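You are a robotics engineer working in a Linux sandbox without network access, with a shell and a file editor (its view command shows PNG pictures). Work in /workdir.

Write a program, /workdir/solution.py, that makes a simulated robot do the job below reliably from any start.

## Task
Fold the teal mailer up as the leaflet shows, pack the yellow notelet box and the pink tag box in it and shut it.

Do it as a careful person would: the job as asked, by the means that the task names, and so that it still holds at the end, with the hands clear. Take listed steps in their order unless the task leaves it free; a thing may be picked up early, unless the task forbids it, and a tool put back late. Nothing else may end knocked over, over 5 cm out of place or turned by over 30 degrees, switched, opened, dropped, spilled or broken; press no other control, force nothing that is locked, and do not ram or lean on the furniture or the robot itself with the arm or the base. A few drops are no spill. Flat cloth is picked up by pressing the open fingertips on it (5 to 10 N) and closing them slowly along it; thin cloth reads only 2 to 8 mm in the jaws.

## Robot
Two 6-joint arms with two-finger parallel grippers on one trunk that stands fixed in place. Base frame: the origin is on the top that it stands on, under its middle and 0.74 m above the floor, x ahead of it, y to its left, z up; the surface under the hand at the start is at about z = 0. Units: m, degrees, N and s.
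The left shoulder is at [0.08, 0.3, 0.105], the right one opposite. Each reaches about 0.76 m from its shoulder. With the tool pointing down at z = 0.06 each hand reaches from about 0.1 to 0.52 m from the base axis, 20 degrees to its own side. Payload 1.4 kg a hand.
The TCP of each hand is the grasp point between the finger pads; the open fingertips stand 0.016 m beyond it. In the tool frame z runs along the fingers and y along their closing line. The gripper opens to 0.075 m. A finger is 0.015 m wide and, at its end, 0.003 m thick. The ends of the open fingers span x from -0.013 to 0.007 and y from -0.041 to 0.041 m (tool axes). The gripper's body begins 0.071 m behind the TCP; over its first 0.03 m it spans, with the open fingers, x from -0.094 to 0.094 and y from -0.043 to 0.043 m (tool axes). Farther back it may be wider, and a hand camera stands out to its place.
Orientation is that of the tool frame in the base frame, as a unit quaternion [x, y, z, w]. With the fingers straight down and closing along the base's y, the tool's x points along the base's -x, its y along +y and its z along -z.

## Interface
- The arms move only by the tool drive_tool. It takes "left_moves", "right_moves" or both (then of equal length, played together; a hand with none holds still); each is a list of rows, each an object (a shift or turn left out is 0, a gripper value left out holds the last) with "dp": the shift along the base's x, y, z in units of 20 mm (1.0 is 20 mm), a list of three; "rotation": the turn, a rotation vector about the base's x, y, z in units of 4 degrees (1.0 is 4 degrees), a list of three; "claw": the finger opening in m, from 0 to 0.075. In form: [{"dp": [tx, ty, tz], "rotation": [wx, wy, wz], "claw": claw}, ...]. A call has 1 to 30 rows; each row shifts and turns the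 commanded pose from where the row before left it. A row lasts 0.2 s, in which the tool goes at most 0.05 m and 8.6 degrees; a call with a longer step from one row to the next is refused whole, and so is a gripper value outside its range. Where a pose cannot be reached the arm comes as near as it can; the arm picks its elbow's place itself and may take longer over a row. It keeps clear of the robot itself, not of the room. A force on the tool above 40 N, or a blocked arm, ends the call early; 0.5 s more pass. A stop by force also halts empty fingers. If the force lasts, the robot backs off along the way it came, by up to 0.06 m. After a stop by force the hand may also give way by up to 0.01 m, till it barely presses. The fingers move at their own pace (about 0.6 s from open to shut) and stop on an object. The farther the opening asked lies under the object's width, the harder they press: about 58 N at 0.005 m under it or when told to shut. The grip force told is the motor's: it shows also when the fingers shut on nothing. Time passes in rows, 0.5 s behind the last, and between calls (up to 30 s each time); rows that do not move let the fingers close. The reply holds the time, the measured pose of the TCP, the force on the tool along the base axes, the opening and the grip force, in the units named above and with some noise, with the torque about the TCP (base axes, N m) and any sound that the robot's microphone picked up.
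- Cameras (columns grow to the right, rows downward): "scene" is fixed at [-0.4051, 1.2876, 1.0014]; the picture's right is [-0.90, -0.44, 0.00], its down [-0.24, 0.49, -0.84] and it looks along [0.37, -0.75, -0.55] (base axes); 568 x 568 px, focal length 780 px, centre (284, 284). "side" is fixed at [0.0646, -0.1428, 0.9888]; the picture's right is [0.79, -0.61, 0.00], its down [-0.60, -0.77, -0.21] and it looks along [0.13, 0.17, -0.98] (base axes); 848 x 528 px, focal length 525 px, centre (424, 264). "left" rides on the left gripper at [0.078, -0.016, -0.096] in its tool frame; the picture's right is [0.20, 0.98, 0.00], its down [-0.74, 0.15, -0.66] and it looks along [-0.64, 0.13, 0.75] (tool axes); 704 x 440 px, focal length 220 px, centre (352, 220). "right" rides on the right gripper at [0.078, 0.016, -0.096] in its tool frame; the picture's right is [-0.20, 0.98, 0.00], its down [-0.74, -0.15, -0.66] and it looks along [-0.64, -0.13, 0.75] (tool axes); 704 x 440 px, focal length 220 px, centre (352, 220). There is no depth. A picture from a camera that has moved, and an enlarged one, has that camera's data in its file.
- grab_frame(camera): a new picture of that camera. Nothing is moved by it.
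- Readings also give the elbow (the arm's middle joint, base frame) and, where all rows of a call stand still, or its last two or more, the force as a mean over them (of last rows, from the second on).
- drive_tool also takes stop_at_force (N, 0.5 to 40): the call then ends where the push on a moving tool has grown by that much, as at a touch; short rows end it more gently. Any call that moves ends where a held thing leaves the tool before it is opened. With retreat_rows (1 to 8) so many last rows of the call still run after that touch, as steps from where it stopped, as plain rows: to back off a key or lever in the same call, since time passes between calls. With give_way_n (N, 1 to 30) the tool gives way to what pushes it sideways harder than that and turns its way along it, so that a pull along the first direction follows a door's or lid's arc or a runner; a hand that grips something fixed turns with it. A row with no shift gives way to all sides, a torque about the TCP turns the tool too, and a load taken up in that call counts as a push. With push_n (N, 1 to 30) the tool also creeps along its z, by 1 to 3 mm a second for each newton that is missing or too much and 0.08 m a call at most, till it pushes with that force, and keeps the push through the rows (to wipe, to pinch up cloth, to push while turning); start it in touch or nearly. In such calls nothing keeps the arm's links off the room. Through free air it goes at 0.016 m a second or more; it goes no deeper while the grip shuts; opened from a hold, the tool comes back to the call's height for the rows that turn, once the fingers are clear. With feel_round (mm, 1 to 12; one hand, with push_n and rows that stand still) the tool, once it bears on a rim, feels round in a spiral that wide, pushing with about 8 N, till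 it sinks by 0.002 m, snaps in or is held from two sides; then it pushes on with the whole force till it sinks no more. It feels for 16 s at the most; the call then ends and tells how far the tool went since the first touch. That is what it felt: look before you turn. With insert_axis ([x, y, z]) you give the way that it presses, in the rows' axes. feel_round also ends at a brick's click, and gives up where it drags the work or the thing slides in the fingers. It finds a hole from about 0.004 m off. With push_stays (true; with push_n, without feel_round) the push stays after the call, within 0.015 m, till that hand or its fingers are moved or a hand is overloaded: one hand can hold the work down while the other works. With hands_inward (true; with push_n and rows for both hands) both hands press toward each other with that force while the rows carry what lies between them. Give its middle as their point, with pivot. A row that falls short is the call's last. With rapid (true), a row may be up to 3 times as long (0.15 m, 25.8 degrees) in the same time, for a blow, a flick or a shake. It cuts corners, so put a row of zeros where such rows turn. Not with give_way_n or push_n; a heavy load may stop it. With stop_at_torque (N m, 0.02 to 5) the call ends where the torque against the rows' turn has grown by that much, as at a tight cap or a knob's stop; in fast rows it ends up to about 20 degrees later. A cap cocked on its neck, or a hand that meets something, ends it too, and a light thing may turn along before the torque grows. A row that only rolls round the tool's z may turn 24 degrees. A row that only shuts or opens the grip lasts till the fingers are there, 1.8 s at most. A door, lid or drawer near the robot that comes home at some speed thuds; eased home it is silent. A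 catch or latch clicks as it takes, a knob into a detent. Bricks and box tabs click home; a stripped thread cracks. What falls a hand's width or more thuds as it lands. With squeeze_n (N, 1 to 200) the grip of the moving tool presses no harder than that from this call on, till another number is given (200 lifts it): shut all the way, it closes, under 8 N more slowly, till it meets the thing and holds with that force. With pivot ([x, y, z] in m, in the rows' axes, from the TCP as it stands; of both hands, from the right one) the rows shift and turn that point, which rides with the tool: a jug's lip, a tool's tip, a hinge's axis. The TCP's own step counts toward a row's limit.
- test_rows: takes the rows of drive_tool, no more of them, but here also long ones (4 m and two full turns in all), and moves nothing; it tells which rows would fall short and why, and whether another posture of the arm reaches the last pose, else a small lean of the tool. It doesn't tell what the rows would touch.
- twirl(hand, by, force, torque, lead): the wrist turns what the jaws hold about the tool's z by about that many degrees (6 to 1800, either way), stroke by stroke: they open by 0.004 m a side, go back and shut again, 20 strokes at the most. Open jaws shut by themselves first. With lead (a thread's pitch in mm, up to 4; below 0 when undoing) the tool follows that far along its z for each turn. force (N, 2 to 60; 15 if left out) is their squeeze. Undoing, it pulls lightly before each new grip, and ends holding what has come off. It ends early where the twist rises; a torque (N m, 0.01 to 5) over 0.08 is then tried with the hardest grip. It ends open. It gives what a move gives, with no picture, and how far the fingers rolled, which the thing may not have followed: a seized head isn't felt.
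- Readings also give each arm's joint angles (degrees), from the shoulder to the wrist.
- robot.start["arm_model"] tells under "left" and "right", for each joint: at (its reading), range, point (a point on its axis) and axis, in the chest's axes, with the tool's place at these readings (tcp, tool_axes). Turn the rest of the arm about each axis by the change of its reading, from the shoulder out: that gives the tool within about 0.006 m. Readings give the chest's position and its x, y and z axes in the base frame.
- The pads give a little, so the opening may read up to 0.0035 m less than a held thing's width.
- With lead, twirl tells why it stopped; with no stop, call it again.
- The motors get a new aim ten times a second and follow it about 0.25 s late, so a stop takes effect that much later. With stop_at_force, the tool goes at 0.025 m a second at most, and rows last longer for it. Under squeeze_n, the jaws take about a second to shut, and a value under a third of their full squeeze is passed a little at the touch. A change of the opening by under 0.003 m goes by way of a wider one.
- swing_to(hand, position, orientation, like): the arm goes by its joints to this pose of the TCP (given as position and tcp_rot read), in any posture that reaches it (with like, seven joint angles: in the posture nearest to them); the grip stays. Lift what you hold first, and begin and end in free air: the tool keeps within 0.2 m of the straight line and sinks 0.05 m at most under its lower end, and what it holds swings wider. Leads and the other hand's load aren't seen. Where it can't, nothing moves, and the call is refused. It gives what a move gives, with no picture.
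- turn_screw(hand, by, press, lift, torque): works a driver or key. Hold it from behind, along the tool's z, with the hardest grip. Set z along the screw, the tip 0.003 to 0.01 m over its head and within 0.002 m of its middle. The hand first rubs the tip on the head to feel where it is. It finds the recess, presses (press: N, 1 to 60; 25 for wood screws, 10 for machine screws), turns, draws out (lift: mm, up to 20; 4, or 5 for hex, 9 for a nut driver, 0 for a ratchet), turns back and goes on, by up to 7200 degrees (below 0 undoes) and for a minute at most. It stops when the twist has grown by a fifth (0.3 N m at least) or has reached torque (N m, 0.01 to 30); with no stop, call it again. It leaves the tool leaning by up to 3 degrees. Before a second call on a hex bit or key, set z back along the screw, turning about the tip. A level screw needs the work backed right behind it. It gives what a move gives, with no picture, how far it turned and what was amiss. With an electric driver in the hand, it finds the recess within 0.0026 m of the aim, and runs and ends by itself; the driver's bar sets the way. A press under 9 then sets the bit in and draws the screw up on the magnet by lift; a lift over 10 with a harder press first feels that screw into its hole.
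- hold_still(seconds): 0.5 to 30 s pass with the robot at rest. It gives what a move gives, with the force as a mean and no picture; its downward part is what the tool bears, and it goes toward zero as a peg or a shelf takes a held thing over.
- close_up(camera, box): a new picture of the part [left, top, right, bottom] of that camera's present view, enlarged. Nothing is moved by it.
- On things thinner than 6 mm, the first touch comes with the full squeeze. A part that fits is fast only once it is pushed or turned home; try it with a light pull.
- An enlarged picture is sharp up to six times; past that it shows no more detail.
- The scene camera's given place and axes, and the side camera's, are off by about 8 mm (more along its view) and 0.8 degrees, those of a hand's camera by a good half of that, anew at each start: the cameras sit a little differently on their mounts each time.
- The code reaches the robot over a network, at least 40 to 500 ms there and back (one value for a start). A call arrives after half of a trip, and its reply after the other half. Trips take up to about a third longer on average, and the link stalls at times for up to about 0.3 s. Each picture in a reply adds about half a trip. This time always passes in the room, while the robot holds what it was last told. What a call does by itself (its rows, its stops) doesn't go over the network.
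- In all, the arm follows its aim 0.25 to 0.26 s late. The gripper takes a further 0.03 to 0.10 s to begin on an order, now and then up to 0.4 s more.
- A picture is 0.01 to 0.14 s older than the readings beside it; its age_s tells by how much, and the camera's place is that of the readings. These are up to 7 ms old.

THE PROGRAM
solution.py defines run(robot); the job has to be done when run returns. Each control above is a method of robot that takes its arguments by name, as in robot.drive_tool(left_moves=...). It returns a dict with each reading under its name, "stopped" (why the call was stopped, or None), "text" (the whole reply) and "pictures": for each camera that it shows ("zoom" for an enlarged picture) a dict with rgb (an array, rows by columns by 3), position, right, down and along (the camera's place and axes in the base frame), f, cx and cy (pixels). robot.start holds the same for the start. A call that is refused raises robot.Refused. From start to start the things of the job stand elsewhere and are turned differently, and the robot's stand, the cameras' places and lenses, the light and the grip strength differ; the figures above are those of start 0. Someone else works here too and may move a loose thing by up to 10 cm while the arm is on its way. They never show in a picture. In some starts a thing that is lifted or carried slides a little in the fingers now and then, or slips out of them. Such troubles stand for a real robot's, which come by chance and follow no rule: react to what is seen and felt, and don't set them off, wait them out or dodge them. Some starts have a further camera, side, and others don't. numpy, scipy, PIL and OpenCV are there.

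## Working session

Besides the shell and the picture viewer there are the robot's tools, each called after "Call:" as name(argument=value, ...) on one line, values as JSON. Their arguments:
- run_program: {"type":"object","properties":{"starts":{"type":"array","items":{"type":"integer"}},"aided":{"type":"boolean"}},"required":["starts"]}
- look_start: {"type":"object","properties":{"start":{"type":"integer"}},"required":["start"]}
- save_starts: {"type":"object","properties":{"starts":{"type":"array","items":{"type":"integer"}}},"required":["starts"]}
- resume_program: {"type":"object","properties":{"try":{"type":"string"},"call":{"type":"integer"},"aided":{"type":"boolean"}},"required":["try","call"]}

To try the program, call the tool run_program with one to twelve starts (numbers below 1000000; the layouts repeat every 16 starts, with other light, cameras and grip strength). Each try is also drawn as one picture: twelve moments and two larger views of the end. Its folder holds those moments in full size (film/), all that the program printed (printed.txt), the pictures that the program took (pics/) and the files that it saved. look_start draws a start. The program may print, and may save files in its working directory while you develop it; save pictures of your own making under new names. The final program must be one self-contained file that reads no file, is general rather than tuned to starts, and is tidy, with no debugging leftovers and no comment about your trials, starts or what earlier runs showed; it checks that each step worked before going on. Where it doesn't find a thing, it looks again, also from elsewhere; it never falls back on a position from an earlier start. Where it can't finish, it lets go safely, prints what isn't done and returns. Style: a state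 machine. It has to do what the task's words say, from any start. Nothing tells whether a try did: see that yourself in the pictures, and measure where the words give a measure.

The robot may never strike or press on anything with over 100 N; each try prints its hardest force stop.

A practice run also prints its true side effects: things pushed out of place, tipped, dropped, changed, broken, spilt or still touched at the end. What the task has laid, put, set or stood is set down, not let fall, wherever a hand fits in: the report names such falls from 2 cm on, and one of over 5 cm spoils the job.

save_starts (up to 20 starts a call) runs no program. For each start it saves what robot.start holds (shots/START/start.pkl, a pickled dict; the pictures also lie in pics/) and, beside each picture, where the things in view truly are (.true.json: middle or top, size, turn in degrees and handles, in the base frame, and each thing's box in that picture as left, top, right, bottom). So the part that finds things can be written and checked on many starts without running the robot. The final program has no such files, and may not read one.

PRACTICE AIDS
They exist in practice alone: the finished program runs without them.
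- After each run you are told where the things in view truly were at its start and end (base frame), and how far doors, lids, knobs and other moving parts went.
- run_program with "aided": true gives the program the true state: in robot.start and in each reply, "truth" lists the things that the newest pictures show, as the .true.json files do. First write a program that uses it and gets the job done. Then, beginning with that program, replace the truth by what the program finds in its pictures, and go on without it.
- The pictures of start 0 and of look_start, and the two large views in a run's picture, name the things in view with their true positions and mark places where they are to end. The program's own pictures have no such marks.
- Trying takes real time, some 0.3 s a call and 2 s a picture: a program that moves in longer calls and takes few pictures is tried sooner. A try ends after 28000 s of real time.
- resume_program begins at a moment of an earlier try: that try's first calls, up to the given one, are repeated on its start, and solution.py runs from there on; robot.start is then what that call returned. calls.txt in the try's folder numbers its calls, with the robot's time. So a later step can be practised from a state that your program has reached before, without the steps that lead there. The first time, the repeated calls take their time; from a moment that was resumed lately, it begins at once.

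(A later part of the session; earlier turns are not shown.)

```bash
cd /workdir; cat src/g_walls.py src/h_sides.py src/i_pack.py
```

```text
# ---------------------------------------------------------------- flaps and walls

HOLD = 14.0                                  # N with which a hand holds the card down
BITE = 6.0                                   # N with which a finger bears on an edge to lift it
ROOMY = 0.02                                 # a gap beyond which more is no better
FOLDED = 80                                  # degrees from which an ear or a wall counts as folded
WORK_PLACE = flat_pose(0.25, 0, -np.pi / 2)
TALL = ("lid", "tuck flap", wing_name(-1), wing_name(1))
HAND_AT = dict(zip(SIDES, HANDS))


class Flap:
    """A panel's fold at one place along it, as the panel that bears it stands. Its measures are in mm."""

    def __init__(self, name, along, length, folds=None):
        panel = PANELS[name]
        T = panel_poses(folds or {})[panel.parent]
        self.name, self.length = name, length
        self.out, self.up = T[:3, :3] @ np.cross(EZ, panel.axis), T[:3, 2]
        self.side = int(np.sign(self.out[0]))
        self.fold = carry(T, panel.pivot * (1, 1, 0) + along * MM * np.abs(panel.axis)) / MM

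    def radial(self, angle):
        return self.out * cos(angle) + self.up * sin(angle)

    def point(self, angle, radius):
        return self.fold + radius * self.radial(angle)

    def pad(self, angle, radius, roll):
        """The open jaws, the outer pad at the flap's edge."""
        return at(self.point(angle, radius), tool(self.side, 7, 0, roll), self.out, 0.06)

    def sweep(self, steps, orient, count=4):
        """Poses and forces of the shut fingers, from rows of angle, share of the length, force and a setting."""
        steps = between(steps, count)
        return ([at(self.point(a, share * self.length), orient(setting)) for a, share, _, setting in steps],
                [force * self.radial(a + 90) for a, _, force, _ in steps])

    def plough(self, roll, lean=0, under=0, count=4):
        """Goes under the flap's lifted edge and folds it right over."""
        return self.sweep([(14 - under, 1.3, 0, 25), (2 - under, 1.25, 0, 25), (5 - under, 0.92, 1, 25),
                           (20, 0.8, 2, 25), (45, 0.82, 2, 22), (70, 0.85, 2, 18), (95, 0.75, 2, 14),
                           (120, 0.72, 2, 12), (145, 0.72, 3, 10), (168, 0.72, 3, 10)],
                          lambda tilt: tool(self.side, tilt, lean, roll), count)


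class Walls(Eyes):
    """Raises the front and back walls and folds their ears in."""

    def lift_edge(self, hand, flap, roll, top):
        """Bears on a flat flap's edge with a pad and takes it up by friction."""
        def pad(angle, radius, z):
            return shifted(flap.pad(angle, radius, roll), z * MM * EZ)

        def reached():
            return self.tip(hand, flap.out) - flap.fold

        self.press(hand, pad(0, flap.length + 9, -2), 2, 0.06)
        self.trace(hand, [pad(0, flap.length + d, -1) for d in (6, 4, 2, 0, 0, 0)], still=1,
                   push=np.outer([0.3, 0.5, 0.7, 0.9, 1, 1], -BITE * flap.out) - EZ)
        radius, table = reached() @ flap.out, reached()[2]
        self.note(f"seat {radius:.1f} {table:.1f}", hand)
        angles = np.r_[0, 1, 2:12:2, 12:top:3, top]
        self.trace(hand, [pad(a, radius, table) for a in angles], still=1,
                   push=[min(2, 0.6 + a / 3) * flap.radial(a + 90) - BITE * flap.radial(a - 5) for a in angles])
        self.note("lifted", hand)
        self.trace(hand, [pad(a, radius + 4, table) for a in np.linspace(top, 25, 6)] + [pad(25, radius + 25, 0)] * 2)

    def fold_over(self, hand, flap, sweep, seconds):
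        """Pushes a flap over, holds it there and lets it spring back."""
        poses, forces = sweep
        self.trace(hand, poses, push=forces)
        self.wait(seconds)
        self.note("over", hand)
        self.trace(hand, poses[:len(poses) // 2:-2])

    def handle_plan(self):
        """The back ear that is easiest to fold as the blank lies, with the hands' roles and turns."""
        def work(option):
            hand, side, roll = option
            flap = Flap(ear_name(side, 1), 80, 52)
            poses, forces = flap.plough(roll, count=1)
            parts = [self.stances(hand, [flap.pad(0, 61, roll)], 0.06),
                     self.stances(hand, [flap.pad(a, 52, roll) for a in (0, 70)], 0.06, -BITE * flap.out),
                     self.stances(hand, poses, 0, -2 * flap.out),
                     self.stances(hand, [self.ear_grip(side, 155, 0)], 0.05)]
            return None if None in parts else sum(parts, [])

        plans = []
        for option in [(hand, side, roll) for hand in HANDS for side in SIDES for roll in (90, -90)]:
            taken, side = work(option), option[1]
            if taken:
                holds = [at((-side * u, 82, 2), tool(-side, tilt, 0, roll)) for u in (70, 45) for tilt in (0, 15, 30)
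                         for roll in (90, -90, 0)]
                hold, room = best_of(holds, lambda T: min(ROOMY, self.room.gap(
                    self.stances(partner(option[0]), [T], 0, -HOLD * EZ), self.things(), taken)))
                plans.append((min(room, self.room.gap(taken, self.things())), option, hold))
        return max(plans, key=lambda plan: plan[0], default=(UNREACHABLE, None, None))

    def fold_handle(self):
        room, (hand, side, roll), hold = self.handle_plan()
        self.note(f"plan {hand} {side} {roll} room {room * 1000:.0f}")
        if room < 0:
            raise Trouble("the hands have no room at the back ears")
        flap = Flap(ear_name(side, 1), 80, 52)
        self.rest(hand)
        self.press(partner(hand), hold, HOLD, 0.0)
        sweep = flap.plough(roll)
        if self.folds[flap.name] > 18:
            self.travel(hand, sweep[0][0], 0.0)
        else:
            self.lift_edge(hand, flap, roll, 70)
            self.slide(hand, sweep[0][0], claw=0.0, still=2)
        self.folds[flap.name] = 95
        self.fold_over(hand, flap, sweep, 1)
        self.leave(hand, (side * 8, 0, 35))
        self.leave(partner(hand))

    def ear_grip(self, side, way, wall, ear=90):
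        """The pinch on a back ear, at these angles of the wall and the ear."""
        name = ear_name(side, 1)
        G = grip_on(side * (100 if way > 145 else 115), 86, 90 - side * (way - 90), -side)
        return panel_poses({name: ear, "back wall": wall})[name] @ G

    def pinch(self, hand, T, opening=0.05):
        """Comes along the fingers to a pose and shuts them on the card."""
        self.travel(hand, shifted(T, -0.06 * T[:3, 2]), opening)
        self.slide(hand, T, still=1)
        self.trace(hand, [T] * 5, np.linspace(0.8 * opening, 0, 5), still=2)
        self.note(f"grip {self.body.arms[hand].width}", hand)
        if not 0.0008 < self.body.arms[hand].width < 0.007:
            raise Trouble(f"the {hand} hand missed the card")
        self.body.arms[hand].needs = 0.0008

    def let_go(self, hand, opening=0.04):
        self.leave(hand, -60 * self.here(hand)[:3, 2], claw=opening)

    def drag(self, hand, G, goal):
        """Takes the mailer to a place by the grip G."""
        places = self.body.line(self.place, [goal], 0.01, 3)
        self.trace(hand, [inverse(self.place) @ place @ G for place in places], still=1)
        self.place = goal

    def raise_walls(self, hand, side):
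        """By the back ear, raises the back wall and tips the floor up against the held front wall."""
        def grip(wall, floor=0):
            return about("front wall", -floor) @ self.ear_grip(side, 155, wall - floor)

        self.pinch(hand, grip(self.folds["back wall"]))
        self.trace(hand, [grip(a) for a in np.linspace(self.folds["back wall"], 40, 11)], push=-3 * EZ)
        self.note("raised", hand)
        self.drag(hand, grip(40), WORK_PLACE)
        self.note("dragged", hand)
        other = partner(hand)
        self.trace(hand, [grip(a) for a in (37, 34, 31, 30)], push=-4 * EZ)
        self.folds["back wall"] = 30
        flap = Flap(ear_name(-side, 1), 84, 52, self.folds)
        if self.folds[flap.name] < FOLDED:
            sweep = flap.plough(90, 15, 11)
            self.travel(other, sweep[0][0], 0.0)
            self.folds[flap.name] = 95
            self.fold_over(other, flap, sweep, 1)
            self.withdraw(other, (-side * 15, -20, 35))
        self.note("second ear", hand)
        self.trace(hand, [grip(a) for a in (33, 36, 40)], push=-3 * EZ)
        self.press(other, at((-side * 100, -92, 2), tool(-side, 15, 20, -35)), HOLD, 0.0)
        self.trace(hand, [grip(max(40, a + 15), a) for a in np.arange(0, 76, 2.5)], push=-2 * EZ)
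        self.note("tipped", hand)
        self.wait(12)
        self.trace(hand, [grip(a + 15 + (72 - a) * 0.8, a) for a in np.arange(72, 38, -3)])
        self.folds.update({"floor": 39, "front wall": 39, "back wall": 41})
        self.leave(other, (0, -12, 35))
        self.trace(hand, [grip(80, a) for a in np.arange(36, -1, -3)], push=-4 * EZ)
        self.note("down", hand)
        self.wait(10)
        self.trace(hand, [grip(a) for a in range(80, 43, -4)], push=-2 * EZ)
        self.folds.update({"floor": 0, "front wall": 27, "back wall": 42})
        self.let_go(hand)

    def hold_floor(self, side, u=38, v=0):
        """The hand of that side stands on the floor with both fingers."""
        self.press(HAND_AT[side], at((side * u, v, 2), tool(side, 25)), 18, 0.04, 0.05)

    def crease_front(self, side):
        """Folds the front wall so far over that it stays upright."""
        hand, flap = HAND_AT[side], Flap("front wall", side * 58, 58)
        sweep = flap.sweep([(22, 1.35, 0, 0), (12, 1.2, 0, 0), (18, 0.9, 1, 0), (50, 0.85, 2, 0.2), (75, 0.8, 3, 0.45),
                            (100, 0.78, 3, 0.7), (122, 0.78, 4, 0.9), (141, 0.78, 4, 1)],
                           lambda s: tool(side, 14 + 17 * s, 22 - 7 * s, 5 - 30 * s))
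        self.travel(hand, sweep[0][0], 0.0)
        self.folds.update({"front wall": 88, ear_name(-1, -1): -14, ear_name(1, -1): -14})
        self.fold_over(hand, flap, sweep, 20)
        self.withdraw(hand, (0, -12, 35))

    def fold_front_ear(self, side):
        """Pushes low down, where the wall does not give way."""
        hand, flap = HAND_AT[side], Flap(ear_name(side, -1), -69, 52, self.folds)
        sweep = flap.sweep([(-50, 0.9, 0, -10), (-20, 0.75, 0, 0), (10, 0.75, 1, 10), (40, 0.75, 1, 40), (70, 0.75, 1, 70),
                            (100, 0.75, 1, 100), (130, 0.75, 1, 130), (150, 0.75, 1, 150)],
                           lambda a: tool(side, np.interp(a, (0, 60), (15, 28)), np.interp(a, (10, 130), (43, 0)), 85))
        self.travel(hand, sweep[0][0], 0.0)
        self.folds.update({"front wall": 84, flap.name: 93})
        self.fold_over(hand, flap, sweep, 3)
        self.withdraw(hand, (side * 15, 0, 5), (side * 15, 0, 50))

    def nudge_front(self, side):
        """Stands the front wall up again after the ears have pulled it outward."""
        hand, flap = HAND_AT[side], Flap("front wall", side * 50, 58)
        sweep = flap.sweep([(45, 1.2, 0, 0), (40, 0.95, 0, 0), (55, 0.8, 0, 0), (75, 0.75, 1, 0), (92, 0.75, 1.5, 0)],
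                           lambda _: tool(side, 24, 24, -10))
        self.travel(hand, sweep[0][0], 0.0)
        self.fold_over(hand, flap, sweep, 3)
        self.folds["front wall"] = 88
        self.withdraw(hand, (0, -12, 0), (0, -5, 35))


# ---------------------------------------------------------------- side walls

def rocked(side, angle):
    """The motion that lifts this side of the mailer about the other side's lower edge."""
    pivot = -side * SIDE_FOLD * MM * EX
    R = turn(EY, -side * angle)
    return pose(pivot - R @ pivot, R)


def wall_grip(side, inward=0.0, z=17):
    """The jaws astride a side wall, leaning so that the palm is just over it."""
    return at((side * (85 - inward), 28, z), tool(side, 0, 51, 90))


class Sides(Walls):
    """Rolls the side strips over the ears."""

    def hold_back_wall(self, side):
        """By its ear on this side, stands the back wall up and bears on the floor. Returns the grip."""
        hand, wall = HAND_AT[side], self.folds["back wall"]
        self.pinch(hand, self.ear_grip(side, 135, wall))
        angles = np.r_[np.arange(wall, 86, 3), 86, 86, 86]
        grips = [self.ear_grip(side, 135, a, np.interp(a, (wall, 86), (90, 87))) for a in angles]
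        self.trace(hand, grips, push=np.outer(np.interp(angles, (wall, 86), (3, 6)), -EZ))
        self.folds["back wall"] = 88
        return grips[-1]

    def roll_path(self, side, count=4):
        """Poses, openings and forces with which one finger rolls the strip over and the other comes to back it."""
        outer, top, inner = strip_names(side)
        poses, claws, forces = [], [], []
        # the angles of the outer wall, its top and the inner wall, the way out along it, tilt, opening and force
        for angle, rim, liner, reach, tilt, claw, force in between(
                [(5, 0, 0, 195, 42, 0, 0), (18, 3, 3, 195, 42, 0, 1), (40, 7, 6, 190, 38, 0, 1), (65, 7, 6, 186, 28, 10, 1),
                 (88, 10, 8, 182, 28, 45, 2), (92, 30, 10, 180, 28, 55, 3), (92, 75, 10, 184, 28, 58, 2),
                 (92, 95, 20, 189, 24, 58, 3), (92, 95, 40, 194, 14, 48, 2), (91, 93, 56, 200, 3, 39, 1)], count):
            T = panel_poses({outer: angle, top: rim, inner: liner})[inner]
            lean = np.interp(angle, (15, 85), (-8, 50))
            point = carry(T, np.array([side * reach, np.interp(angle, (15, 85), (5, 26)), 0]) * MM) / MM
            poses.append(at(point, tool(side, tilt, lean, 90), -side * EX, claw * MM))
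            claws.append(claw * MM)
            forces.append(force * T[:3, 2])
        return poses, claws, forces

    def roll_strip(self, side, grip, release):
        """The other hand rocks the mailer by its grip, so that a finger gets under the strip."""
        hand, holder = HAND_AT[side], HAND_AT[-side]
        poses, claws, forces = self.roll_path(side)
        clicks = self.body.clicks
        under = tool(side, 42, -8, 90)
        self.travel(hand, at((side * 228, 5, 14), under), 0.0)
        self.trace(holder, [rocked(side, a) @ grip for a in (2, 4, 6, 8, 10, 10)], push=-2 * EZ)
        self.note("rocked", holder)
        self.slide(hand, at((side * 195, 5, 10), under), speed=0.01)
        self.trace(holder, [rocked(side, a) @ grip for a in (8, 6, 4, 2, 0, 0)], push=np.outer((2, 3, 4, 5, 7, 7), -EZ))
        self.note("under", hand)
        self.trace(hand, poses[:28], claws[:28], forces[:28])
        self.note("curled", hand)
        release()
        self.note("released", hand)
        openings = np.array([36, 34, 28, 22, 16, 10, 4, 0])
        self.trace(hand, poses[28:] + [wall_grip(side, max(0, w - 10) / 2) for w in openings],
                     np.r_[claws[28:], openings * MM], np.r_[forces[28:], np.zeros((len(openings), 3))], still=3)
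        self.note(f"shut {self.body.arms[hand].width}", hand)
        snug = self.body.arms[hand].width + 0.0007
        for force in (25, 28, 30):
            if self.body.clicks > clicks:
                break
            self.trace(hand, [wall_grip(side)] * 5, [0.013] * 2 + [snug] * 3)
            self.trace(hand, [wall_grip(side, z=z) for z in (15, 13, 11, 9, 9, 9, 9, 9)], still=2, point=PALM_EDGE,
                       push=np.outer((0.1, 0.2, 0.3, 0.4, 0.6, 0.8, 1, 1), -force * EZ))
            self.note(f"pressed {self.body.arms[hand].width}", hand)
        self.trace(hand, [wall_grip(side, z=13)] * 4, [snug] * 3 + [0], still=2)
        self.folds.update(zip(strip_names(side) + [ear_name(side, end) for end in ENDS], (90, 87, 92, 90, 90)))

    def leave_wall(self, side):
        self.leave(HAND_AT[side], (0, -20, 35), (0, -15, 35), claw=0.034)


# ---------------------------------------------------------------- the two boxes

class Packing(Sides):
    """Picks the boxes up across their width and sets them down."""

    def move_plan(self, name, goals, rather=None):
        """The roomiest hand, grasp and goal for taking a box from where it lies to one of the goals."""
        lies, half_turn = self.room.plates[name][0], pose(R=turn(EZ, 180))
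        plates = [plate for other, plate in self.room.plates.items() if other not in BOXES]
        resting = {hand: self.room.stances(hand, [rest_pose(arm)], 0) for hand, arm in self.body.arms.items()}

        def room(hand, T, opening):
            """The lid gives way, so the hand may brush it."""
            stances = self.room.stances(hand, [T, shifted(T, 0.075 * EZ)], opening)
            return min(ROOMY, self.room.gap(stances, plates, resting[partner(hand)]),
                       self.room.gap(stances, self.card(names=TALL)) + 0.02)

        plans = []
        for along in np.array([0, 0.25, -0.25]) * BOXES[name][0] / MM:
            for hand, tilt in [(hand, tilt) for hand in HANDS for tilt in (10, 0, 20, 32)]:
                G = at((along, 0, 4), tool(1, tilt))
                start, first = best_of([lies, lies @ half_turn], lambda T: room(hand, T @ G, WIDE))
                if first > 0 and goals:
                    goal, second = best_of([T for goal in goals for T in (goal, goal @ half_turn)],
                                           lambda T: room(hand, T @ G, BOXES[name][1] + 0.008))
                    worth = min(first, second) + 0.3 * (first + second) + 0.005 * (hand == rather) - 0.003 * (along != 0)
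                    plans += [(worth, min(first, second), hand, G, start, goal)] * int(second > 0)
            if any(plan[1] > 0.012 for plan in plans):
                break
        if not plans:
            raise Trouble(f"the {name} is out of reach")
        return max(plans, key=lambda plan: plan[0])[1:]

    def sight_box(self, name, goals):
        """Brings a hand over a box and sees that it still lies there. Returns the plan for moving it."""
        for attempt in range(4):
            _, hand, G, start, _ = self.move_plan(name, goals)
            self.rest(partner(hand))
            self.travel(hand, inverse(self.place) @ shifted(start @ G, 0.075 * EZ), WIDE, still=1)
            lies = box_place([self.view(hand)], name.split()[0], BOXES[name])
            if lies is None:
                self.find_boxes([name], self.views_from(hand, close_poses(self.body.arms[hand], start[:3, 3])[::3]))
            else:
                self.room.plates[name] = box_plate(name, lies)
            plan = self.move_plan(name, goals, hand)
            off = gap(start, plan[3]) / np.repeat((0.025, 0.5), 3)
            self.note(f"box seen {lies is not None} off {np.round(gap(start, plan[3])[[0, 1, 5]] * [1000, 1000, 57])}")
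            if plan[1] == hand and np.abs(off).max() < 1 and (lies is not None or attempt):
                return plan
        raise Trouble(f"the {name} does not stay in sight")

    def carry_box(self, name, hand, G, start, goal):
        arm, width = self.body.arms[hand], BOXES[name][1]
        taken, put = inverse(self.place) @ start @ G, inverse(self.place) @ goal @ G
        self.travel(hand, shifted(taken, 0.045 * EZ), WIDE)
        self.slide(hand, taken, speed=0.01, still=1)
        self.trace(hand, [taken] * 5, np.linspace(WIDE, width - 0.008, 5), still=2)
        self.note(f"grasp {arm.width}", hand)
        if abs(arm.width + 0.002 - width) > 0.005:
            raise Trouble(f"the {hand} hand missed the {name}")
        del self.room.plates[name]
        arm.needs = width - 0.0065
        self.slide(hand, shifted(taken, 0.03 * EZ))
        _, corners, height = box_plate(name, goal)
        arm.load = np.c_[carry(inverse(G), np.c_[0.85 * corners, [height / 2] * 4]), [0.6 * height] * 4]
        self.travel(hand, shifted(put, (0.09 - goal[2, 3] if goal[2, 3] else 0.03) * EZ))
        self.note(f"over {arm.width}", hand)
        self.slide(hand, shifted(put, 0.012 * EZ), speed=0.012)
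        self.trace(hand, [shifted(put, z * MM * EZ) for z in (9, 6, 3, 1, -1, -2)], still=1)
        self.note("down", hand)
        self.room.plates[name] = box_plate(name, goal)

    def move_box(self, name, goals):
        """Takes a box to one of the goals. If it is missed or slips out, it is sought and taken again."""
        for _ in range(4):
            room, hand, G, start, goal = self.sight_box(name, goals)
            self.note(f"{hand} room {room * 1000:.0f} tilt {np.degrees(np.arccos(-G[2, 2])):.0f}")
            try:
                self.carry_box(name, hand, G, start, goal)
                return
            except Trouble as trouble:
                print(trouble)
            finally:
                self.body.arms[hand].load = Arm.load
                self.leave(hand, (0, 0, max(10, 70 - self.tip(hand)[2])), claw=BOXES[name][1] + 0.009)
            self.find_boxes([name], [])
        raise Trouble(f"the {name} could not be moved")

    def pack(self, name):
        height = CARD * MM + sum(size[2] for size in list(BOXES.values())[:list(BOXES).index(name)])
        self.move_box(name, [self.place @ pose((0, 0.001, height))])
```

```bash
cd /workdir; cat src/j_lid.py src/k_shove.py; cat runs/071_start4/log.txt
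```

```text
# ---------------------------------------------------------------- the lid

AJAR = 40


def lid_pose(lean, wall=85):
    """Where the lid has gone from the flat blank when it leans forward by this angle from upright."""
    return panel_poses({"back wall": wall, "lid": lean + 90 - wall})["lid"]


def wing_grip(side, u=54, front=3.0, rear=0.0, s=50, way=25):
    """The jaws astride the lid's side, their tips at these heights (mm) over its outer face."""
    return shifted(grip_on(side * u, LID_FOLD + s, 90 - side * (90 - way), -side), (front + rear - CARD) / 2 * MM * EZ)


def ridge_grip(lean, tuck, r, s):
    """The right hand astride the tuck flap's fold, its fingertips r and s (mm) from it: its pose and opening."""
    lid = lid_pose(lean)
    front = carry(lid @ about("tuck flap", tuck), np.array([15, TUCK_FOLD + r, 0]) * MM)
    rear = carry(lid, np.array([15, TUCK_FOLD - s, 0]) * MM)
    across = rear - front
    R = tool(1, 40, np.degrees(np.arctan2(across[2], across[1])))
    return at((front + rear) / 2 / MM, R), np.linalg.norm(across) - 0.002


def backstop(v, z=35):
    return at((18, v, z), tool(-1, 52, -8))


class Lid(Packing):
    """Folds the wings and the tuck flap and shuts the lid."""

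    def hold_lid(self, side):
        """Pinches the upright lid across its flat wing. Returns the grip on the flat blank."""
        grip = wing_grip(side, 60)
        self.pinch(HAND_AT[side], panel_poses(self.folds)["lid"] @ grip)
        return grip

    def roll_wing(self, side, held):
        """One finger rolls the wing over, the other comes behind the lid, and they pinch the two together."""
        hand = HAND_AT[side]

        def lid():
            return self.here(partner(hand)) @ inverse(held)

        # the way out, the heights of the two fingertips, and the force inward and forward
        stages = np.array([(110, -28, -28, 0, 0), (108, -4, -6, 0, 1), (106, 16, -4, 1, 4), (98, 27, -6, 2, 3),
                           (80, 31, -9, 3, 1), (60, 28, -11, 2, -1), (54, 15, -7, 0, -1), (54, 1.5, 1.5, 0, 0)])
        self.travel(hand, lid() @ wing_grip(side, *stages[0, :3]), 0.0)
        for first, last in ((0, 2), (2, 3), (3, 5), (5, 7)):
            steps, T = between(stages[first:last + 1], 4), lid()
            self.trace(hand, [T @ wing_grip(side, *step[:3]) for step in steps], (steps[:, 1] - steps[:, 2]) * MM,
                       np.c_[-side * steps[:, 3], np.zeros(len(steps)), steps[:, 4]] @ T[:3, :3].T)
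            self.note(f"{last} {np.round(carry(inverse(lid()), self.tip(hand, -EY) * MM) / MM)}", hand)
        self.trace(hand, [lid() @ wing_grip(side)] * 2, [0, 0], still=1)
        self.note(f"width {self.body.arms[hand].width}", hand)
        self.folds[wing_name(side)] = 172
        return inverse(lid()) @ self.here(hand)

    def leave_lid(self, side):
        hand = HAND_AT[side]
        self.withdraw(hand, -100 * self.here(hand)[:3, 2], claw=0.04)

    def fold_wings(self):
        """Each hand holds the lid while the other folds its wing; then both bring the wings into the mailer."""
        right = self.roll_wing(1, self.hold_lid(-1))
        self.leave_lid(-1)
        self.slide("right", lid_pose(-5) @ right, speed=0.004)
        grips = {"left": self.roll_wing(-1, right), "right": right}
        self.run({hand: [lid_pose(lean) @ G for lean in range(-5, AJAR + 1, 3)] for hand, G in grips.items()},
                 pushes={hand: -1.5 * EZ for hand in HANDS})
        self.folds["lid"] = AJAR + 5
        self.leave_lid(1)
        self.folds[wing_name(1)] = 100
        return grips["left"]

    def roll_tuck(self, held):
        """One finger rolls the tuck flap over until the jaws are astride its fold."""
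        lid, R = lid_pose(AJAR), ridge_grip(AJAR, 115, 38, 42)[0][:3, :3]

        def moved():
            return self.here("left") @ inverse(lid @ held)

        def finger(angle, over=2):
            """Its pose, opening and force at an angle of the flap."""
            flap = lid @ about("tuck flap", angle)
            radius, claw, force = (np.interp(angle, (0, 15, 50, 75, 95, 116), values) for values in (
                (42, 42, 41, 39, 38, 38), (40, 46, 60, 66, 60, 44), (2, 7, 6, 4, 3, 2)))
            point = carry(flap, np.array([15, TUCK_FOLD + radius, -over]) * MM) / MM
            return moved() @ at(point, R, -EY, claw * MM), claw * MM, force * flap[:3, 2]

        self.travel("right", finger(0, 25)[0], 0.04)
        self.slide("right", finger(0)[0], speed=0.008)
        angle = 0
        for _ in range(7):
            goal = min(angle + 32, 116)
            poses, claws, forces = zip(*[finger(a) for a in np.linspace(angle, goal, 7)[1:]])
            self.trace("right", poses, claws, forces)
            _, along, over = carry(inverse(moved() @ lid), self.tip("right", -EY) * MM) / MM
            angle = np.degrees(np.arctan2(over, along - TUCK_FOLD))
            self.note(f"tuck {angle:.0f} r {np.hypot(over, along - TUCK_FOLD):.0f}", "right")
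            if goal == 116:
                break
        if angle < 90:
            raise Trouble("the tuck flap did not fold")
        hinge = carry(lid, LID_FOLD * MM * EY)
        shift = carry(moved(), hinge) - hinge
        self.place = self.place @ flat_pose(shift[0], shift[1], yaw_of(moved()))
        self.folds["tuck flap"] = 108
        self.leave_lid(-1)
        self.folds[wing_name(-1)] = 100

    def shut_lid(self):
        """Against the left hand behind the mailer, the right one steers the flap in and presses the lid home."""
        self.travel("left", backstop(97, 45), 0.0)
        self.slide("left", backstop(81), speed=0.008)
        self.trace("left", [backstop(v) for v in (78, 75, 73, 71, 70, 70)], push=np.outer((0, 1, 2, 2, 3, 3), -EY))
        self.note("backed", "left")
        poses, claws = zip(*[ridge_grip(*step) for step in between(
            [(AJAR, 115, 38, 42), (52, 115, 38, 44), (62, 113, 36, 46), (68, 108, 30, 46), (75, 102, 23, 46)], 4)])
        self.trace("right", poses, claws, [(0, 2, -4)] * len(poses), still=1)
        self.note("entered", "right")
        self.withdraw("left", (0, 15, 0), (-50, 10, 50))
        # the height of the rear fingertip, the lean, the opening and the force
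        steps = between([(76, 14, 46, 3), (72, 2, 58, 4), (66, -8, 58, 5), (60, -11, 58, 7), (59, -11, 58, 9)], 3)
        self.trace("right", [at((15, 0, z), tool(1, 40, lean), EY, claw * MM) for z, lean, claw, _ in steps],
                   steps[:, 2] * MM, np.outer(steps[:, 3], -EZ), still=1)
        self.note("pressed", "right")
        self.wait(15)
        self.withdraw("right", (0, 0, 50))
        self.folds.update({"back wall": 87, "lid": 95, "tuck flap": 85})

    def square_up(self):
        """Presses the front and back walls toward each other until they stay upright."""
        def finger(end, v, z=35):
            return at((5 * end, v * end, z), tool(-end, 55, -8 * end))

        def both(steps):
            return {HAND_AT[-end]: [finger(end, v) for v in steps] for end in ENDS}

        for end in (1, -1):
            self.travel(HAND_AT[-end], finger(end, 90, 45), 0.0)
        steps = 85, 80, 76, 73, 70, 68, 66, 64, 63, 63
        force = np.interp(steps, (63, 72), (5, 0))
        self.run(both(steps), pushes={HAND_AT[-end]: np.outer(force, -end * EY) for end in ENDS}, still=1)
        self.wait(20)
        self.run(both((66, 72, 80, 90)))
        for hand in HANDS:
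            self.leave(hand)


# ---------------------------------------------------------------- sliding the flat blank

MIDDLE = np.array([0, 0.054, 0])             # its centre of weight
OUTLINE = np.array([np.r_[a + share * (b - a), 0] for panel in PANELS.values()
                    for a, b in zip(panel.corners, np.roll(panel.corners, -1, 0)) for share in (0, 0.5)])
SQUEEZE, SCRAPE = 3.0, 3.0                   # N with which the fingertips bear on the edges and on the table


def facing_nooks():
    """Pairs of inside corners that face each other: where a fingertip sits (mm) and the way it comes from."""
    rear, fore, waist, neck = (143, 63, 9, 10), (143, -63, 9, -10), (97, 118, 17, 6), (84, 223, 11, 9)
    notch = 0, -110, 0, -16
    pairs = [(rear, fore), (waist, waist), (waist, fore), (neck, fore), (neck, waist), (waist, notch), (rear, notch),
             (fore, fore), (rear, rear)]
    return [np.array([a, b]) * [[side, 1] * 2, [-side, 1] * 2] for pair in pairs for a, b in {pair, pair[::-1]}
            for side in SIDES]


def slide_path(start, goal, swivel):
    """Places from one to another; the blank's middle is there early, while it still turns by the swivel (radians)."""
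    first, last = carry(start, MIDDLE), carry(goal, MIDDLE)
    shifts, turns = np.linalg.norm(last - first) / 0.025, abs(swivel) / 0.16
    count = int(max(shifts, turns)) + 1
    return [flat_pose(*(first + min(1, k / (int(shifts) + 1)) * (last - first))[:2], yaw_of(start) + k / count * swivel)
            @ pose(-MIDDLE) for k in range(count + 1)]


def remoteness(place, goal):
    """The turn between two places in radians, and as much for each 0.25 m between them."""
    return abs(yaw_of(inverse(place) @ goal)) + 4 * np.linalg.norm(carry(place, MIDDLE) - carry(goal, MIDDLE))


def digging(stance, going):
    """How far the arm's give turns friction on a sliding fingertip into pressure on the table; at 1 it jams."""
    J = np.array([stance.arm.torques(stance.q, axis) for axis in np.eye(3)])
    give = J / STIFFNESS @ J[2]
    return give @ going / (np.linalg.norm(going) + 0.002) / give[2]


class Shoving(Lid):
    """Takes the flat blank between a fingertip of each hand and slides it over the table."""

    def blank_gap(self, places, plates):
        balls = np.vstack([np.c_[carry(place, OUTLINE), np.zeros(len(OUTLINE))] for place in places])
        return min([ROOMY] + [plate_gap(balls, *plate) for plate in plates])

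    def on_table(self, points):
        return np.all((self.table[0] <= points[..., :2]) & (points[..., :2] <= self.table[1]))

    def nook_options(self, hand, nook, other, places):
        """For each way to hold the hand: its pose in the nook, and its stances as far as it can go along."""
        out = unit(np.r_[nook[:2] - other[:2], 0])
        tips = np.array([carry(place, np.r_[nook[:2], 0] * MM) for place in places])
        count = ([self.on_table(tip) for tip in tips] + [False]).index(False)
        options = []
        for roll in (90, -90) if count > 1 else ():
            for tilt, lean in (12, 0), (0, 0), (22, 0), (10, 18), (10, -18), (-10, 0):
                T = at(np.r_[nook[:2], 0], tool(1, tilt, lean, roll, np.degrees(np.arctan2(out[1], out[0]))))
                first = self.stances(hand, [shifted(T, np.r_[nook[2:], z] * MM) for z in (40, 0)], place=places[0])
                if self.room.gap(first, self.things()) < 0.006:
                    continue
                stances = []
                for place, going in zip(places[:count], np.gradient(tips, axis=0)):
                    stance = self.stances(hand, [T], 0, -SQUEEZE * out, place)
                    if self.room.gap(stance, self.things()) < 0.008 or digging(stance[0], going) > 0.6:
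                        break
                    stances += stance
                options.append((T, stances))
                if len(stances) == count:
                    break
        return [option for option in options if len(option[1]) > 1]

    def best_hold(self, places):
        """The nooks and hand poses that take the blank farthest along these places: how far, and their least gap."""
        clear = min(0.008, self.blank_gap(places[:1], self.things()) - 0.002)
        places = places[:([self.blank_gap([place], self.things()) > clear for place in places] + [False]).index(False)]
        holds = [(0, 0, None, None)]
        for nooks in facing_nooks():
            if (self.place[:3, :2] @ unit(nooks[0, :2] - nooks[1, :2]))[1] < 0.2:
                continue
            lefts = self.nook_options("left", nooks[0], nooks[1], places)
            rights = self.nook_options("right", nooks[1], nooks[0], places) if lefts else []
            for (left, these), (right, those) in [(a, b) for a in lefts for b in rights]:
                gaps = [a.gap_to(b) for a, b in zip(these, those)] + [0]
                count = next(k for k, apart in enumerate(gaps) if apart < 0.02)
                holds.append((count, min(gaps[:count], default=0), nooks, (left, right)))
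        return max(holds, key=lambda hold: hold[:2])

    def shove_plan(self, goal):
        """The hold and the way that leave the least to do. Where the table is narrow, it turns nearer the robot."""
        swivel = yaw_of(inverse(self.place) @ goal)
        swivels = [swivel] + [swivel - np.sign(swivel) * 2 * np.pi] * int(abs(swivel) > 2.2)
        plans = []
        for nearer in (0, 0.04, -0.04, 0.08):
            for swivel in swivels:
                places = slide_path(self.place, shifted(goal, -nearer * EX), swivel)
                count, _, nooks, seats = self.best_hold(places)
                if count > 1:
                    plans.append((remoteness(places[count - 1], goal), nooks, seats, places[:count]))
            if any(plan[0] < max(0.1, remoteness(self.place, goal) - 1.2) for plan in plans):
                break
        if not plans:
            raise Trouble("the hands find no hold on the flat mailer")
        return min(plans, key=lambda plan: plan[0])[1:]

    def shove(self, goal):
        nooks, seats, places = self.shove_plan(goal)
        self.note(f"room {nooks[:, :2].tolist()} {len(places)} to {np.round(places[-1][:2, 3], 3).tolist()} {np.degrees(yaw_of(places[-1])):.0f}")
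        ways = np.c_[nooks[:, 2:], (0, 0)] * MM
        inward = np.outer((-1, 1), unit(np.r_[nooks[0, :2] - nooks[1, :2], 0]))
        moves = [inverse(self.place) @ place for place in self.body.line(places[0], places[1:], 0.009, 3.2)]
        paths, pushes = {}, {}
        for hand, seat, way, push in zip(HANDS, seats, ways, SQUEEZE * inward):
            self.press(hand, shifted(seat, way - 0.001 * EZ), 2.5, 0.0, 0.035)
            seat = shifted(seat, np.clip(self.tip(hand)[2], -3, 1) * MM * EZ)
            paths[hand] = [shifted(seat, share * way) for share in np.linspace(1, 0, 7)] + [M @ seat for M in moves]
            squeeze = np.vstack([np.outer((0, 0, 0.1, 0.3, 0.5, 0.8, 1), push), [M[:3, :3] @ push for M in moves]])
            steps = np.gradient([carry(T, TIP_POINT) for T in paths[hand]], axis=0)
            pushes[hand] = squeeze + SCRAPE * (0.85 * steps / (np.linalg.norm(steps, axis=1, keepdims=True) + MM) - EZ)
        try:
            self.run(paths, pushes=pushes, still=1)
            self.place = places[-1]
            self.note("shoved", "left")
        finally:
            self.run({hand: [shifted(self.here(hand), (0.4 * way + z * EZ) * (z > 0)) for z in (0, 0.004, 0.015, 0.03, 0.05)]
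                      for hand, way in zip(HANDS, ways)}, leeway=0.03)
== survey
kept survey1.pkl 1.1
45s found |  B 0,0,0
110s calibrated [9, 11] |  B 0,0,-0
110s goal 0.173 table [[-0.42, -0.51], [0.3, 0.46]] ['leaflet', 'prop', 'yellow notelet box', 'pink tag box'] |  B 0,0,-0
== clear
kept clear1.pkl 133.8
== bring
kept bring1.pkl 134.9
135s room [[143, 63], [0, -110]] 10 to [0.155, -0.053] 8 |  B 0,0,-0
165s shoved |  B -1,-2,-0 t145,57,-3
189s fit 506/534 [490] |  B -1,-2,-0
189s LOOK err  |  B -3,-0,-0
189s room [[97, 118], [0, -110]] 5 to [0.122, -0.048] -28 |  B -3,-0,-0
211s shoved |  B -14,3,3 t93,120,-3
236s fit 530/547 [525] |  B -14,3,3
236s LOOK err  |  B -2,-2,0
236s room [[-97, 118], [143, -63]] 4 to [0.107, -0.035] -49 |  B -2,-2,0
258s shoved |  B -17,-3,20 t-70,115,10
284s fit 126/548 [-286] |  B -17,-3,20
284s fit 531/550 [522] |  B -17,-3,20
284s LOOK err  |  B -2,-1,-0
284s room [[-143, 63], [0, -110]] 4 to [0.15, -0.019] -55 |  B -2,-1,-0
304s shoved |  B -40,-25,26 t-123,61,7
329s fit 82/592 [-426] |  B -40,-25,26
329s fit 516/534 [508] |  B -40,-25,26
329s LOOK err  |  B -2,-2,0
329s room [[-143, 63], [0, -110]] 4 to [0.157, -0.007] -55 |  B -2,-2,0
349s shoved |  B -50,0,26 t-114,68,6
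372s fit 85/605 [-433] |  B -50,0,26
372s fit 482/515 [460] |  B -50,0,26
372s LOOK err  |  B -2,-2,0
372s room [[-84, 223], [97, 118]] 6 to [0.096, -0.016] -73 |  B -2,-2,0
392s shoved |  B 8,2,0 t-74,227,-3
414s fit 549/568 [537] |  B 7,2,0
414s LOOK err  |  B -0,-2,-0
414s room [[-143, 63], [143, 63]] 4 to [0.173, 0.0] -90 |  B -0,-2,-0
430s shoved |  B 1,-24,-1 t-139,69,-3
452s fit 586/615 [569] |  B -0,-23,-1
452s LOOK err  |  B 0,-3,0
527s calibrated [10, 10] |  B 0,-0,-0
== first_ear
kept first_ear1.pkl 535.9
536s plan left -1 90 room 20 |  B 0,-0,-0
550s seat 50.3 1.2 |  B 0,-0,-0 t-106,77,5
556s lifted | lbe71 B 1,0,-0 t-72,81,54
570s over | lbe172 B 0,-0,-0 t-48,80,8
596s fit 593/636 [562, 483, 562] | lbe96 B 0,-0,-0
596s LOOK err  |  B -0,-1,0
== walls
kept walls1.pkl 598.7
599s travel room -16 |  B -0,-1,0 t-300,114,171
606s grip 0.002 | lbe90 B -4,-2,-1 t-89,85,14
608s raised | bw39 B 1,-6,-0 t-86,65,32
611s dragged |  B 2,-12,-0 t-85,62,31
625s over | bw26 rbe172 B -14,-18,-2 t50,77,24
629s second ear | rbe97 B -14,-18,-2 t-96,62,28
646s tipped | fw61 bw30 B -14,-50,-2 tilt61 t-98,-38,135
671s down | fw19 lbe94 bw79 B -3,-13,-7 t-84,43,32
707s fit 661/697 [652, -32, 655, 652, 9, 649, 592, 603] | fw27 lbe89 B 2,2,0
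707s LOOK err  |  B 0,-2,0
== front_wall
kept front_wall1.pkl 712.2
750s over | lfe-28 fw147 rfe-28 bw41 B 0,-1,-0 t60,-22,28
773s fit 728/792 [821, 619, 619] | lfe-13 fw88 rfe-13 B 0,-1,0
773s LOOK err  |  B -0,-2,-0
== front_ear
kept front_ear1.pkl 775.9
795s over | fw82 rfe162 B -0,-2,-0 t51,-40,13
826s fit 748/816 [791, 813, 797] | rfe93 B -0,-2,-0
826s LOOK err rfe-93 |  B 0,-1,-0
== front_ear
kept front_ear2.pkl 828.5
848s over | rfe166 B 0,-1,-0 t50,-41,15
878s fit 730/805 [765, 777, 784] | rfe98 B 0,-1,-0
878s LOOK err rfe-56 |  B 1,-1,-0
== front_ear
kept front_ear3.pkl 880.4
900s over | rfe166 B 1,-1,-0 t50,-41,14
930s fit 721/794 [794, 774, 768] | rfe99 B 1,-1,-0
930s LOOK err  |  B 0,-1,-0
== front_ear
kept front_ear4.pkl 932.8
952s over | lfe162 B 0,-1,-0 t-51,-39,15
969s over | lfe94 fw92 B 0,-1,-0 t-47,-59,40
1001s fit 754/766 [895, 899, 896] | fw88 B 0,-1,-0
1001s LOOK err  |  B 1,-2,-0
== sides
kept sides1.pkl 1003.6
1004s travel room -1 |  B 1,-2,-0 t-301,20,171
1010s grip 0.0018 |  B 2,-2,0 t-86,57,43
1019s rocked | low10 lbe84 bw87 B 1,3,1 tilt10 t-95,27,29
1022s under | low2 riw6 rwtt6 row10 B 5,7,3 tilt1 t194,4,7
1029s curled | lbe89 riw25 rwtt96 row91 B -3,2,-1 t75,33,34
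1034s released | rfe96 rwtt99 rbe93 B -3,2,-1 t76,33,32
1039s shut 0.0085 | rfe90 riw111 rwtt70 bw82 rbe90 B -9,1,1 tilt2 t77,31,22
    1041s {'stopped in row 5 (right hand)': 'the held thing left the tool; the commanded pose is now the measured one'}
    1045s {'heard': 'click, click'}
1045s pressed 0.0093 | riw98 rwtt82 B -2,3,-1 t90,30,9
1055s fit 335/365 [370, 325, 327, 347, 369, 370] |  B -1,-1,-0 tilt1
1055s LOOK err riw-5 |  B -5,-5,-1 tilt1
1061s rocked |  B 0,-8,0 tilt10 t87,22,15
1064s under | liw7 lwtt8 low12 B -3,-5,-1 tilt1 t-194,7,8
1071s curled | liw40 lwtt88 low90 B -1,-4,-1 t-77,34,31
1076s released |  B 0,-4,-1 t-78,33,28
    1080s {'stopped in row 14 (left hand)': 'the held thing left the tool; the commanded pose is now the measured one'}
1082s shut 0.0087 | lfe90 liw104 lwtt77 B 5,-4,-1 tilt1 t-82,29,17
    1087s {'heard': 'click, click'}
1087s pressed 0.0098 | liw92 lwtt89 B 1,-4,-1 t-91,28,10
1112s fit 833/892 [810, 601, 860] |  B 6,-3,0
1112s LOOK err lfe-9 liw-34 lwtt-26 lbe-13 |  B 0,-3,-0
== fill
kept fill1.pkl 1114.1
1117s box seen True off [1. 5. 1.] |  B 0,-3,-0
1117s right room 5 tilt 0 |  B 0,-3,-0
1124s grasp 0.0544 |  B 0,-3,0 t450,-224,4
1134s over 0.0544 |  B 0,-3,-0 t-23,4,92
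1138s down |  B 0,-3,-0 t-26,4,6
1162s fit 817/903 [811] |  B -1,-3,-0
1162s LOOK err lfe-9 liw-35 lwtt-26 lbe-15 |  B -0,-3,-0
== fill
kept fill2.pkl 1164.0
1166s box seen True off [ 2. -2.  0.] |  B -0,-3,0
1166s left room 11 tilt 20 |  B -0,-3,0
1174s grasp 0.0442 |  B -0,-3,0 t-439,-107,4
1183s over 0.044 |  B -0,-3,-0 t-4,0,91
1186s down |  B -0,-3,-0 t-2,3,25
1209s fit 826/900 [835] |  B -0,-3,-0
1209s LOOK err lfe-9 liw-35 lwtt-26 lbe-15 |  B -1,-3,-0
== shut
kept shut1.pkl 1210.9
1219s grip 0.0022 |  B -1,-2,-1 t-62,69,101
1226s 2 [107. 155.  12.] | rlwg16 B -3,-14,-3 tilt1 t105,55,98
1227s 3 [ 99. 155.  24.] | rlwg43 l-3 B -3,-22,-4 tilt1 t98,42,100
1229s 5 [ 65. 158.  30.] | rlwg120 B -4,-14,-2 tilt1 t63,47,101
1232s 7 [ 58. 157.   4.] | rlwg172 B -4,-7,-1 t55,60,98
1233s width 0.0053 |  B -4,-6,-1 t55,62,98
1237s travel room -5 | l0 B -2,-4,-3 t-156,69,141
1241s 2 [-107.  156.    9.] | llwg20 B 5,-14,1 t-103,57,97
1242s 3 [-97. 158.  30.] | llwg64 B 5,-17,0 t-93,40,100
1244s 5 [-59. 157.  31.] | llwg126 B 3,-13,-1 t-56,45,100
1247s 7 [-59. 156.  -1.] | llwg172 B 4,-8,-1 t-54,62,97
1248s width 0.0061 |  B 4,-8,-1 t-53,62,97
1261s tuck 32 r 46 | rlwg103 l53 tf28 B -2,-5,-1 t20,-32,146
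1263s tuck 70 r 49 | tf71 B -2,-3,0 t19,-27,117
1266s tuck 95 r 39 | tf97 B -2,0,1 t12,-10,108
1268s tuck 112 r 35 | tf116 B -3,0,1 t10,-3,105
    1269s {'stopped in row 3 (right hand)': 'the held thing left the tool; the commanded pose is now the measured one'}
1278s backed | llwg103 tf109 B -0,10,1 t17,82,35
1282s entered | l87 tf90 B 3,5,2 t17,-21,66
1288s pressed | l98 tf81 B 4,3,2 t21,-20,62
1329s fit 790/871 [768, 339, 237, 748, 624, 833, 692, 758, 702, 789] |  B 4,4,2
1329s LOOK err lfe-9 liw-35 lwtt-24 lbe-12 row+5 |  B 0,-1,0
== finish
kept finish1.pkl 1334.4
1395s fit 759/865 [806] | fw91 riw95 l93 tf86 B -2,-0,3
1395s LOOK err lfe-5 liw-41 lwtt-29 low+6 lbe-8 |  B -0,-3,0
```

```bash
cd /workdir; cut -c1-150 runs/071_start14/log.txt; grep -n "40 N\|force" runs/071_start14/calls.txt | head
```

```text
== survey
kept survey1.pkl 1.2
48s found |  B 0,0,0
122s calibrated [12, 11] |  B 0,0,-0
122s goal 0.180 table [[-0.34, -0.4], [0.37, 0.5]] ['leaflet', 'prop', 'yellow notelet box', 'pink tag box'] |  B 0,0,-0
== clear
kept clear1.pkl 150.0
154s box seen True off [-1.  3. -0.] |  B 0,0,-0
154s right room 15 tilt 20 |  B 0,0,-0
160s grasp 0.0541 |  B 0,0,-0 t-316,194,5
162s travel room -5 |  B 0,0,-0 t-309,193,35
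166s over 0.0541 |  B 0,0,-0 t-531,-85,30
169s down |  B 0,0,-0 t-532,-85,1
== bring
kept bring1.pkl 174.5
174s room [[143, 63], [0, -110]] 8 to [0.245, -0.029] 19 |  B 0,0,-0
199s shoved |  B 0,10,-4 tilt1 t149,59,-1
224s fit 618/650 [593] |  B -0,9,-4
224s LOOK err  |  B -0,-0,0
224s room [[-97, 118], [0, -110]] 8 to [0.195, -0.037] -46 |  B -0,-0,0
    243s {'stopped in row 24 (right hand)': 'the force on the tool passed its limit at 40 N (the readings are from after the stop); the commanded pose
243s stopped in row 24 (right hand): the force on the tool passed its limit at 40 N (the readings are from after the stop); the commanded pose is now 
stopped in row 24 (right hand): the force on the tool passed its limit at 40 N (the readings are from after the stop); the commanded pose is now the m
267s fit 138/675 [-395] |  B -34,-13,-42
267s fit 596/623 [583] |  B -34,-13,-42
267s LOOK err  |  B 1,0,-0
267s room [[-143, 63], [143, -63]] 8 to [0.18, 0.0] -90 |  B 1,0,-0
288s shoved |  B 1,7,8 t-147,53,-0
310s fit 652/669 [645] |  B 1,7,8
310s LOOK err  |  B 0,-0,0
392s calibrated [11, 11] |  B -0,0,0
== first_ear
kept first_ear1.pkl 400.9
401s plan left -1 90 room 20 |  B -0,0,0
415s seat 49.9 0.4 |  B -0,0,0 t-105,81,5
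421s lifted | lbe65 B 1,-0,-0 t-76,81,51
436s over | lbe172 B 1,-0,-0 t-48,81,8
463s fit 663/698 [641, 563, 602] | lbe96 B 1,-1,0
463s LOOK err  |  B 1,-2,0
== walls
kept walls1.pkl 466.6
467s travel room -6 |  B 1,-2,0 t-286,122,170
473s grip 0.0019 | lbe90 B -2,-1,-0 t-88,85,11
476s raised | bw39 B -1,-11,0 t-87,63,28
479s dragged |  B 4,-10,1 tilt1 t-83,64,30
493s over | rbe172 bw28 lbe93 B -15,-15,-1 t49,76,23
497s second ear | rbe97 B -15,-15,-1 t-96,65,24
514s tipped | fw63 B -14,-51,-0 tilt63 t-96,-36,135
540s down | bw80 fw19 B -3,-17,-5 t-83,42,29
575s fit 651/698 [640, -36, 636, 640, -7, 640, 585, 603] | fw28 lbe90 B -2,-9,0
575s LOOK err  |  B 1,-0,0
== front_wall
kept front_wall1.pkl 580.1
618s over | lfe-30 rfe-30 bw41 fw147 B 1,-0,0 t61,-24,27
642s fit 680/789 [727, 727, 728] | lfe-14 rfe-14 fw88 B 1,-0,0
642s LOOK err lfe+6 |  B 1,-2,0
== front_ear
kept front_ear1.pkl 645.6
666s over | rfe164 fw85 B 1,-2,0 t52,-40,12
696s fit 657/828 [595, 604, 591] | rfe94 B 1,-2,0
696s LOOK err lfe+6 rfe-94 |  B 2,-1,0
== front_ear
kept front_ear2.pkl 699.8
720s over | rfe166 B 2,-1,0 t51,-41,14
751s fit 587/800 [516, 513, 509] | rfe99 fw82 B 1,-1,0
751s LOOK err lfe+5 |  B 1,-1,-0
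== front_ear
kept front_ear3.pkl 754.0
774s over | lfe166 B 1,-1,0 t-51,-41,15
791s over | lfe96 fw92 B 1,-1,0 t-48,-58,40
823s fit 752/803 [820, 841, 818] | fw88 B 2,-1,-0
823s LOOK err lfe-97 |  B 2,-1,0
== front_ear
kept front_ear4.pkl 826.3
846s over | lfe166 fw84 B 2,-1,0 t-51,-40,12
864s over | lfe99 fw92 B 2,-1,0 t-48,-59,40
896s fit 727/773 [830, 825, 806] | fw88 B 2,-2,0
896s LOOK err  |  B 1,-2,0
== sides
kept sides1.pkl 898.6
905s grip 0.0022 |  B 0,-1,-0 t-86,57,45
914s rocked | low10 bw86 lbe85 B 0,0,1 tilt10 t-92,26,30
918s under | riw6 rwtt6 low1 row10 B 1,1,1 t193,4,9
924s curled | riw33 rwtt99 row90 rfe95 lbe88 B -3,1,0 t77,33,30
930s released | rbe93 B -3,0,1 t78,33,28
935s shut 0.0092 | riw109 rbe90 rwtt70 rfe90 bw82 B -9,1,1 tilt1 t77,31,21
940s pressed 0.0103 |  B -5,2,0 t84,27,10
    943s {'stopped in row 7 (right hand)': 'the held thing left the tool; the commanded pose is now the measured one'}
    946s {'heard': 'click, click'}
946s pressed 0.0096 | riw96 rwtt84 B -1,0,1 t88,24,7
957s fit 323/359 [348, 318, 318, 336, 347, 348] |  B 0,2,-0 tilt1
957s LOOK err  |  B -4,-2,-0 tilt1
964s rocked |  B -0,-4,1 tilt9 t87,25,16
967s under | liw6 lwtt7 low11 B -3,-1,-1 t-194,6,7
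974s curled | liw42 lwtt89 low91 lbe94 B -1,0,-1 t-78,33,30
980s released | liw45 lfe93 riw93 low88 lbe90 B 1,0,-1 t-79,33,27
984s shut 0.0082 | liw110 lfe90 lwtt70 B 5,1,-0 tilt1 t-80,31,20
    990s {'heard': 'click, click'}
990s pressed 0.0094 | liw92 lwtt89 B -0,-1,-1 t-89,26,8
1015s fit 746/828 [734, 591, 577] |  B 1,3,1
1015s LOOK err low+4 |  B 1,-1,0
== fill
kept fill1.pkl 1017.2
1019s box seen True off [3. 0. 1.] |  B 1,-1,0
1019s right room 20 tilt 10 |  B 1,-1,0
1026s grasp 0.0542 |  B 1,-1,0 t372,11,5
1034s over 0.054 |  B 1,-1,0 t4,0,92
1038s down |  B 1,-1,0 t0,1,14
1061s fit 739/834 [717] |  B 1,-1,0
1061s LOOK err low+4 |  B 1,-2,0
== fill
kept fill2.pkl 1062.8
1068s box seen True off [-3. -6.  1.] |  B 1,-2,0
1068s left room 9 tilt 0 |  B 1,-2,0
1074s grasp 0.0442 |  B 1,-2,0 t-452,-121,3
1086s over 0.0442 |  B 1,-2,0 t18,4,92
1090s down |  B 1,-2,0 t22,4,23
1115s fit 739/826 [721] |  B 1,-2,0
1115s LOOK err low+4 |  B 1,-2,0
== shut
kept shut1.pkl 1117.0
1125s grip 0.0022 |  B 0,4,-1 t-59,74,105
1132s 2 [107. 157.  13.] | rlwg17 B -1,-4,-2 t108,64,103
1133s 3 [ 98. 158.  28.] | rlwg51 B -1,-8,-3 tilt1 t99,52,106
1136s 5 [ 62. 157.  27.] | rlwg129 B -1,-4,-1 t63,59,104
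1138s 7 [ 59. 155.   4.] | rlwg172 B -2,4,-2 t59,68,102
1140s width 0.0044 |  B -3,5,-1 t57,71,102
1144s travel room -2 |  B -5,4,-3 t-154,77,145
1147s 2 [-107.  155.    6.] | llwg24 B 0,-9,-0 t-104,63,102
1149s 3 [-96. 157.  23.] | llwg62 B -1,-19,1 tilt1 t-93,44,105
1152s 5 [-60. 157.  26.] | llwg128 B -2,-16,-1 tilt1 t-58,46,106
1154s 7 [-57. 156.   0.] | llwg172 B 0,-17,0 tilt1 t-55,53,103
1155s width 0.005 |  B 1,-17,1 tilt1 t-55,53,103
1168s tuck 38 r 46 | rlwg103 l50 tf40 B 0,-4,1 t20,-34,149
1171s tuck 73 r 48 | tf74 B -1,-3,1 t21,-25,121
1173s tuck 96 r 37 | tf97 B -2,2,2 t15,-9,115
1174s tuck 112 r 34 | tf110 B -2,2,2 t14,-3,112
1184s backed | tf113 llwg103 B -3,0,3 t17,74,33
1188s entered | l85 tf104 B -1,-2,3 t16,-23,68
1194s pressed | l98 tf80 B -1,0,4 t19,-23,64
1236s fit 780/935 [661, -119, -268, 680, 547, 680, 139, 707, 170, 704] |  B -1,0,4
1236s LOOK err rlwg+5 low+6 row+6 llwg-43 |  B 1,-1,0
== finish
kept finish1.pkl 1241.4
1303s fit 754/957 [726] | fw91 l93 tf86 B 1,-1,5
1303s LOOK err rlwg+14 low+8 row+8 llwg-41 |  B 2,-1,0
```

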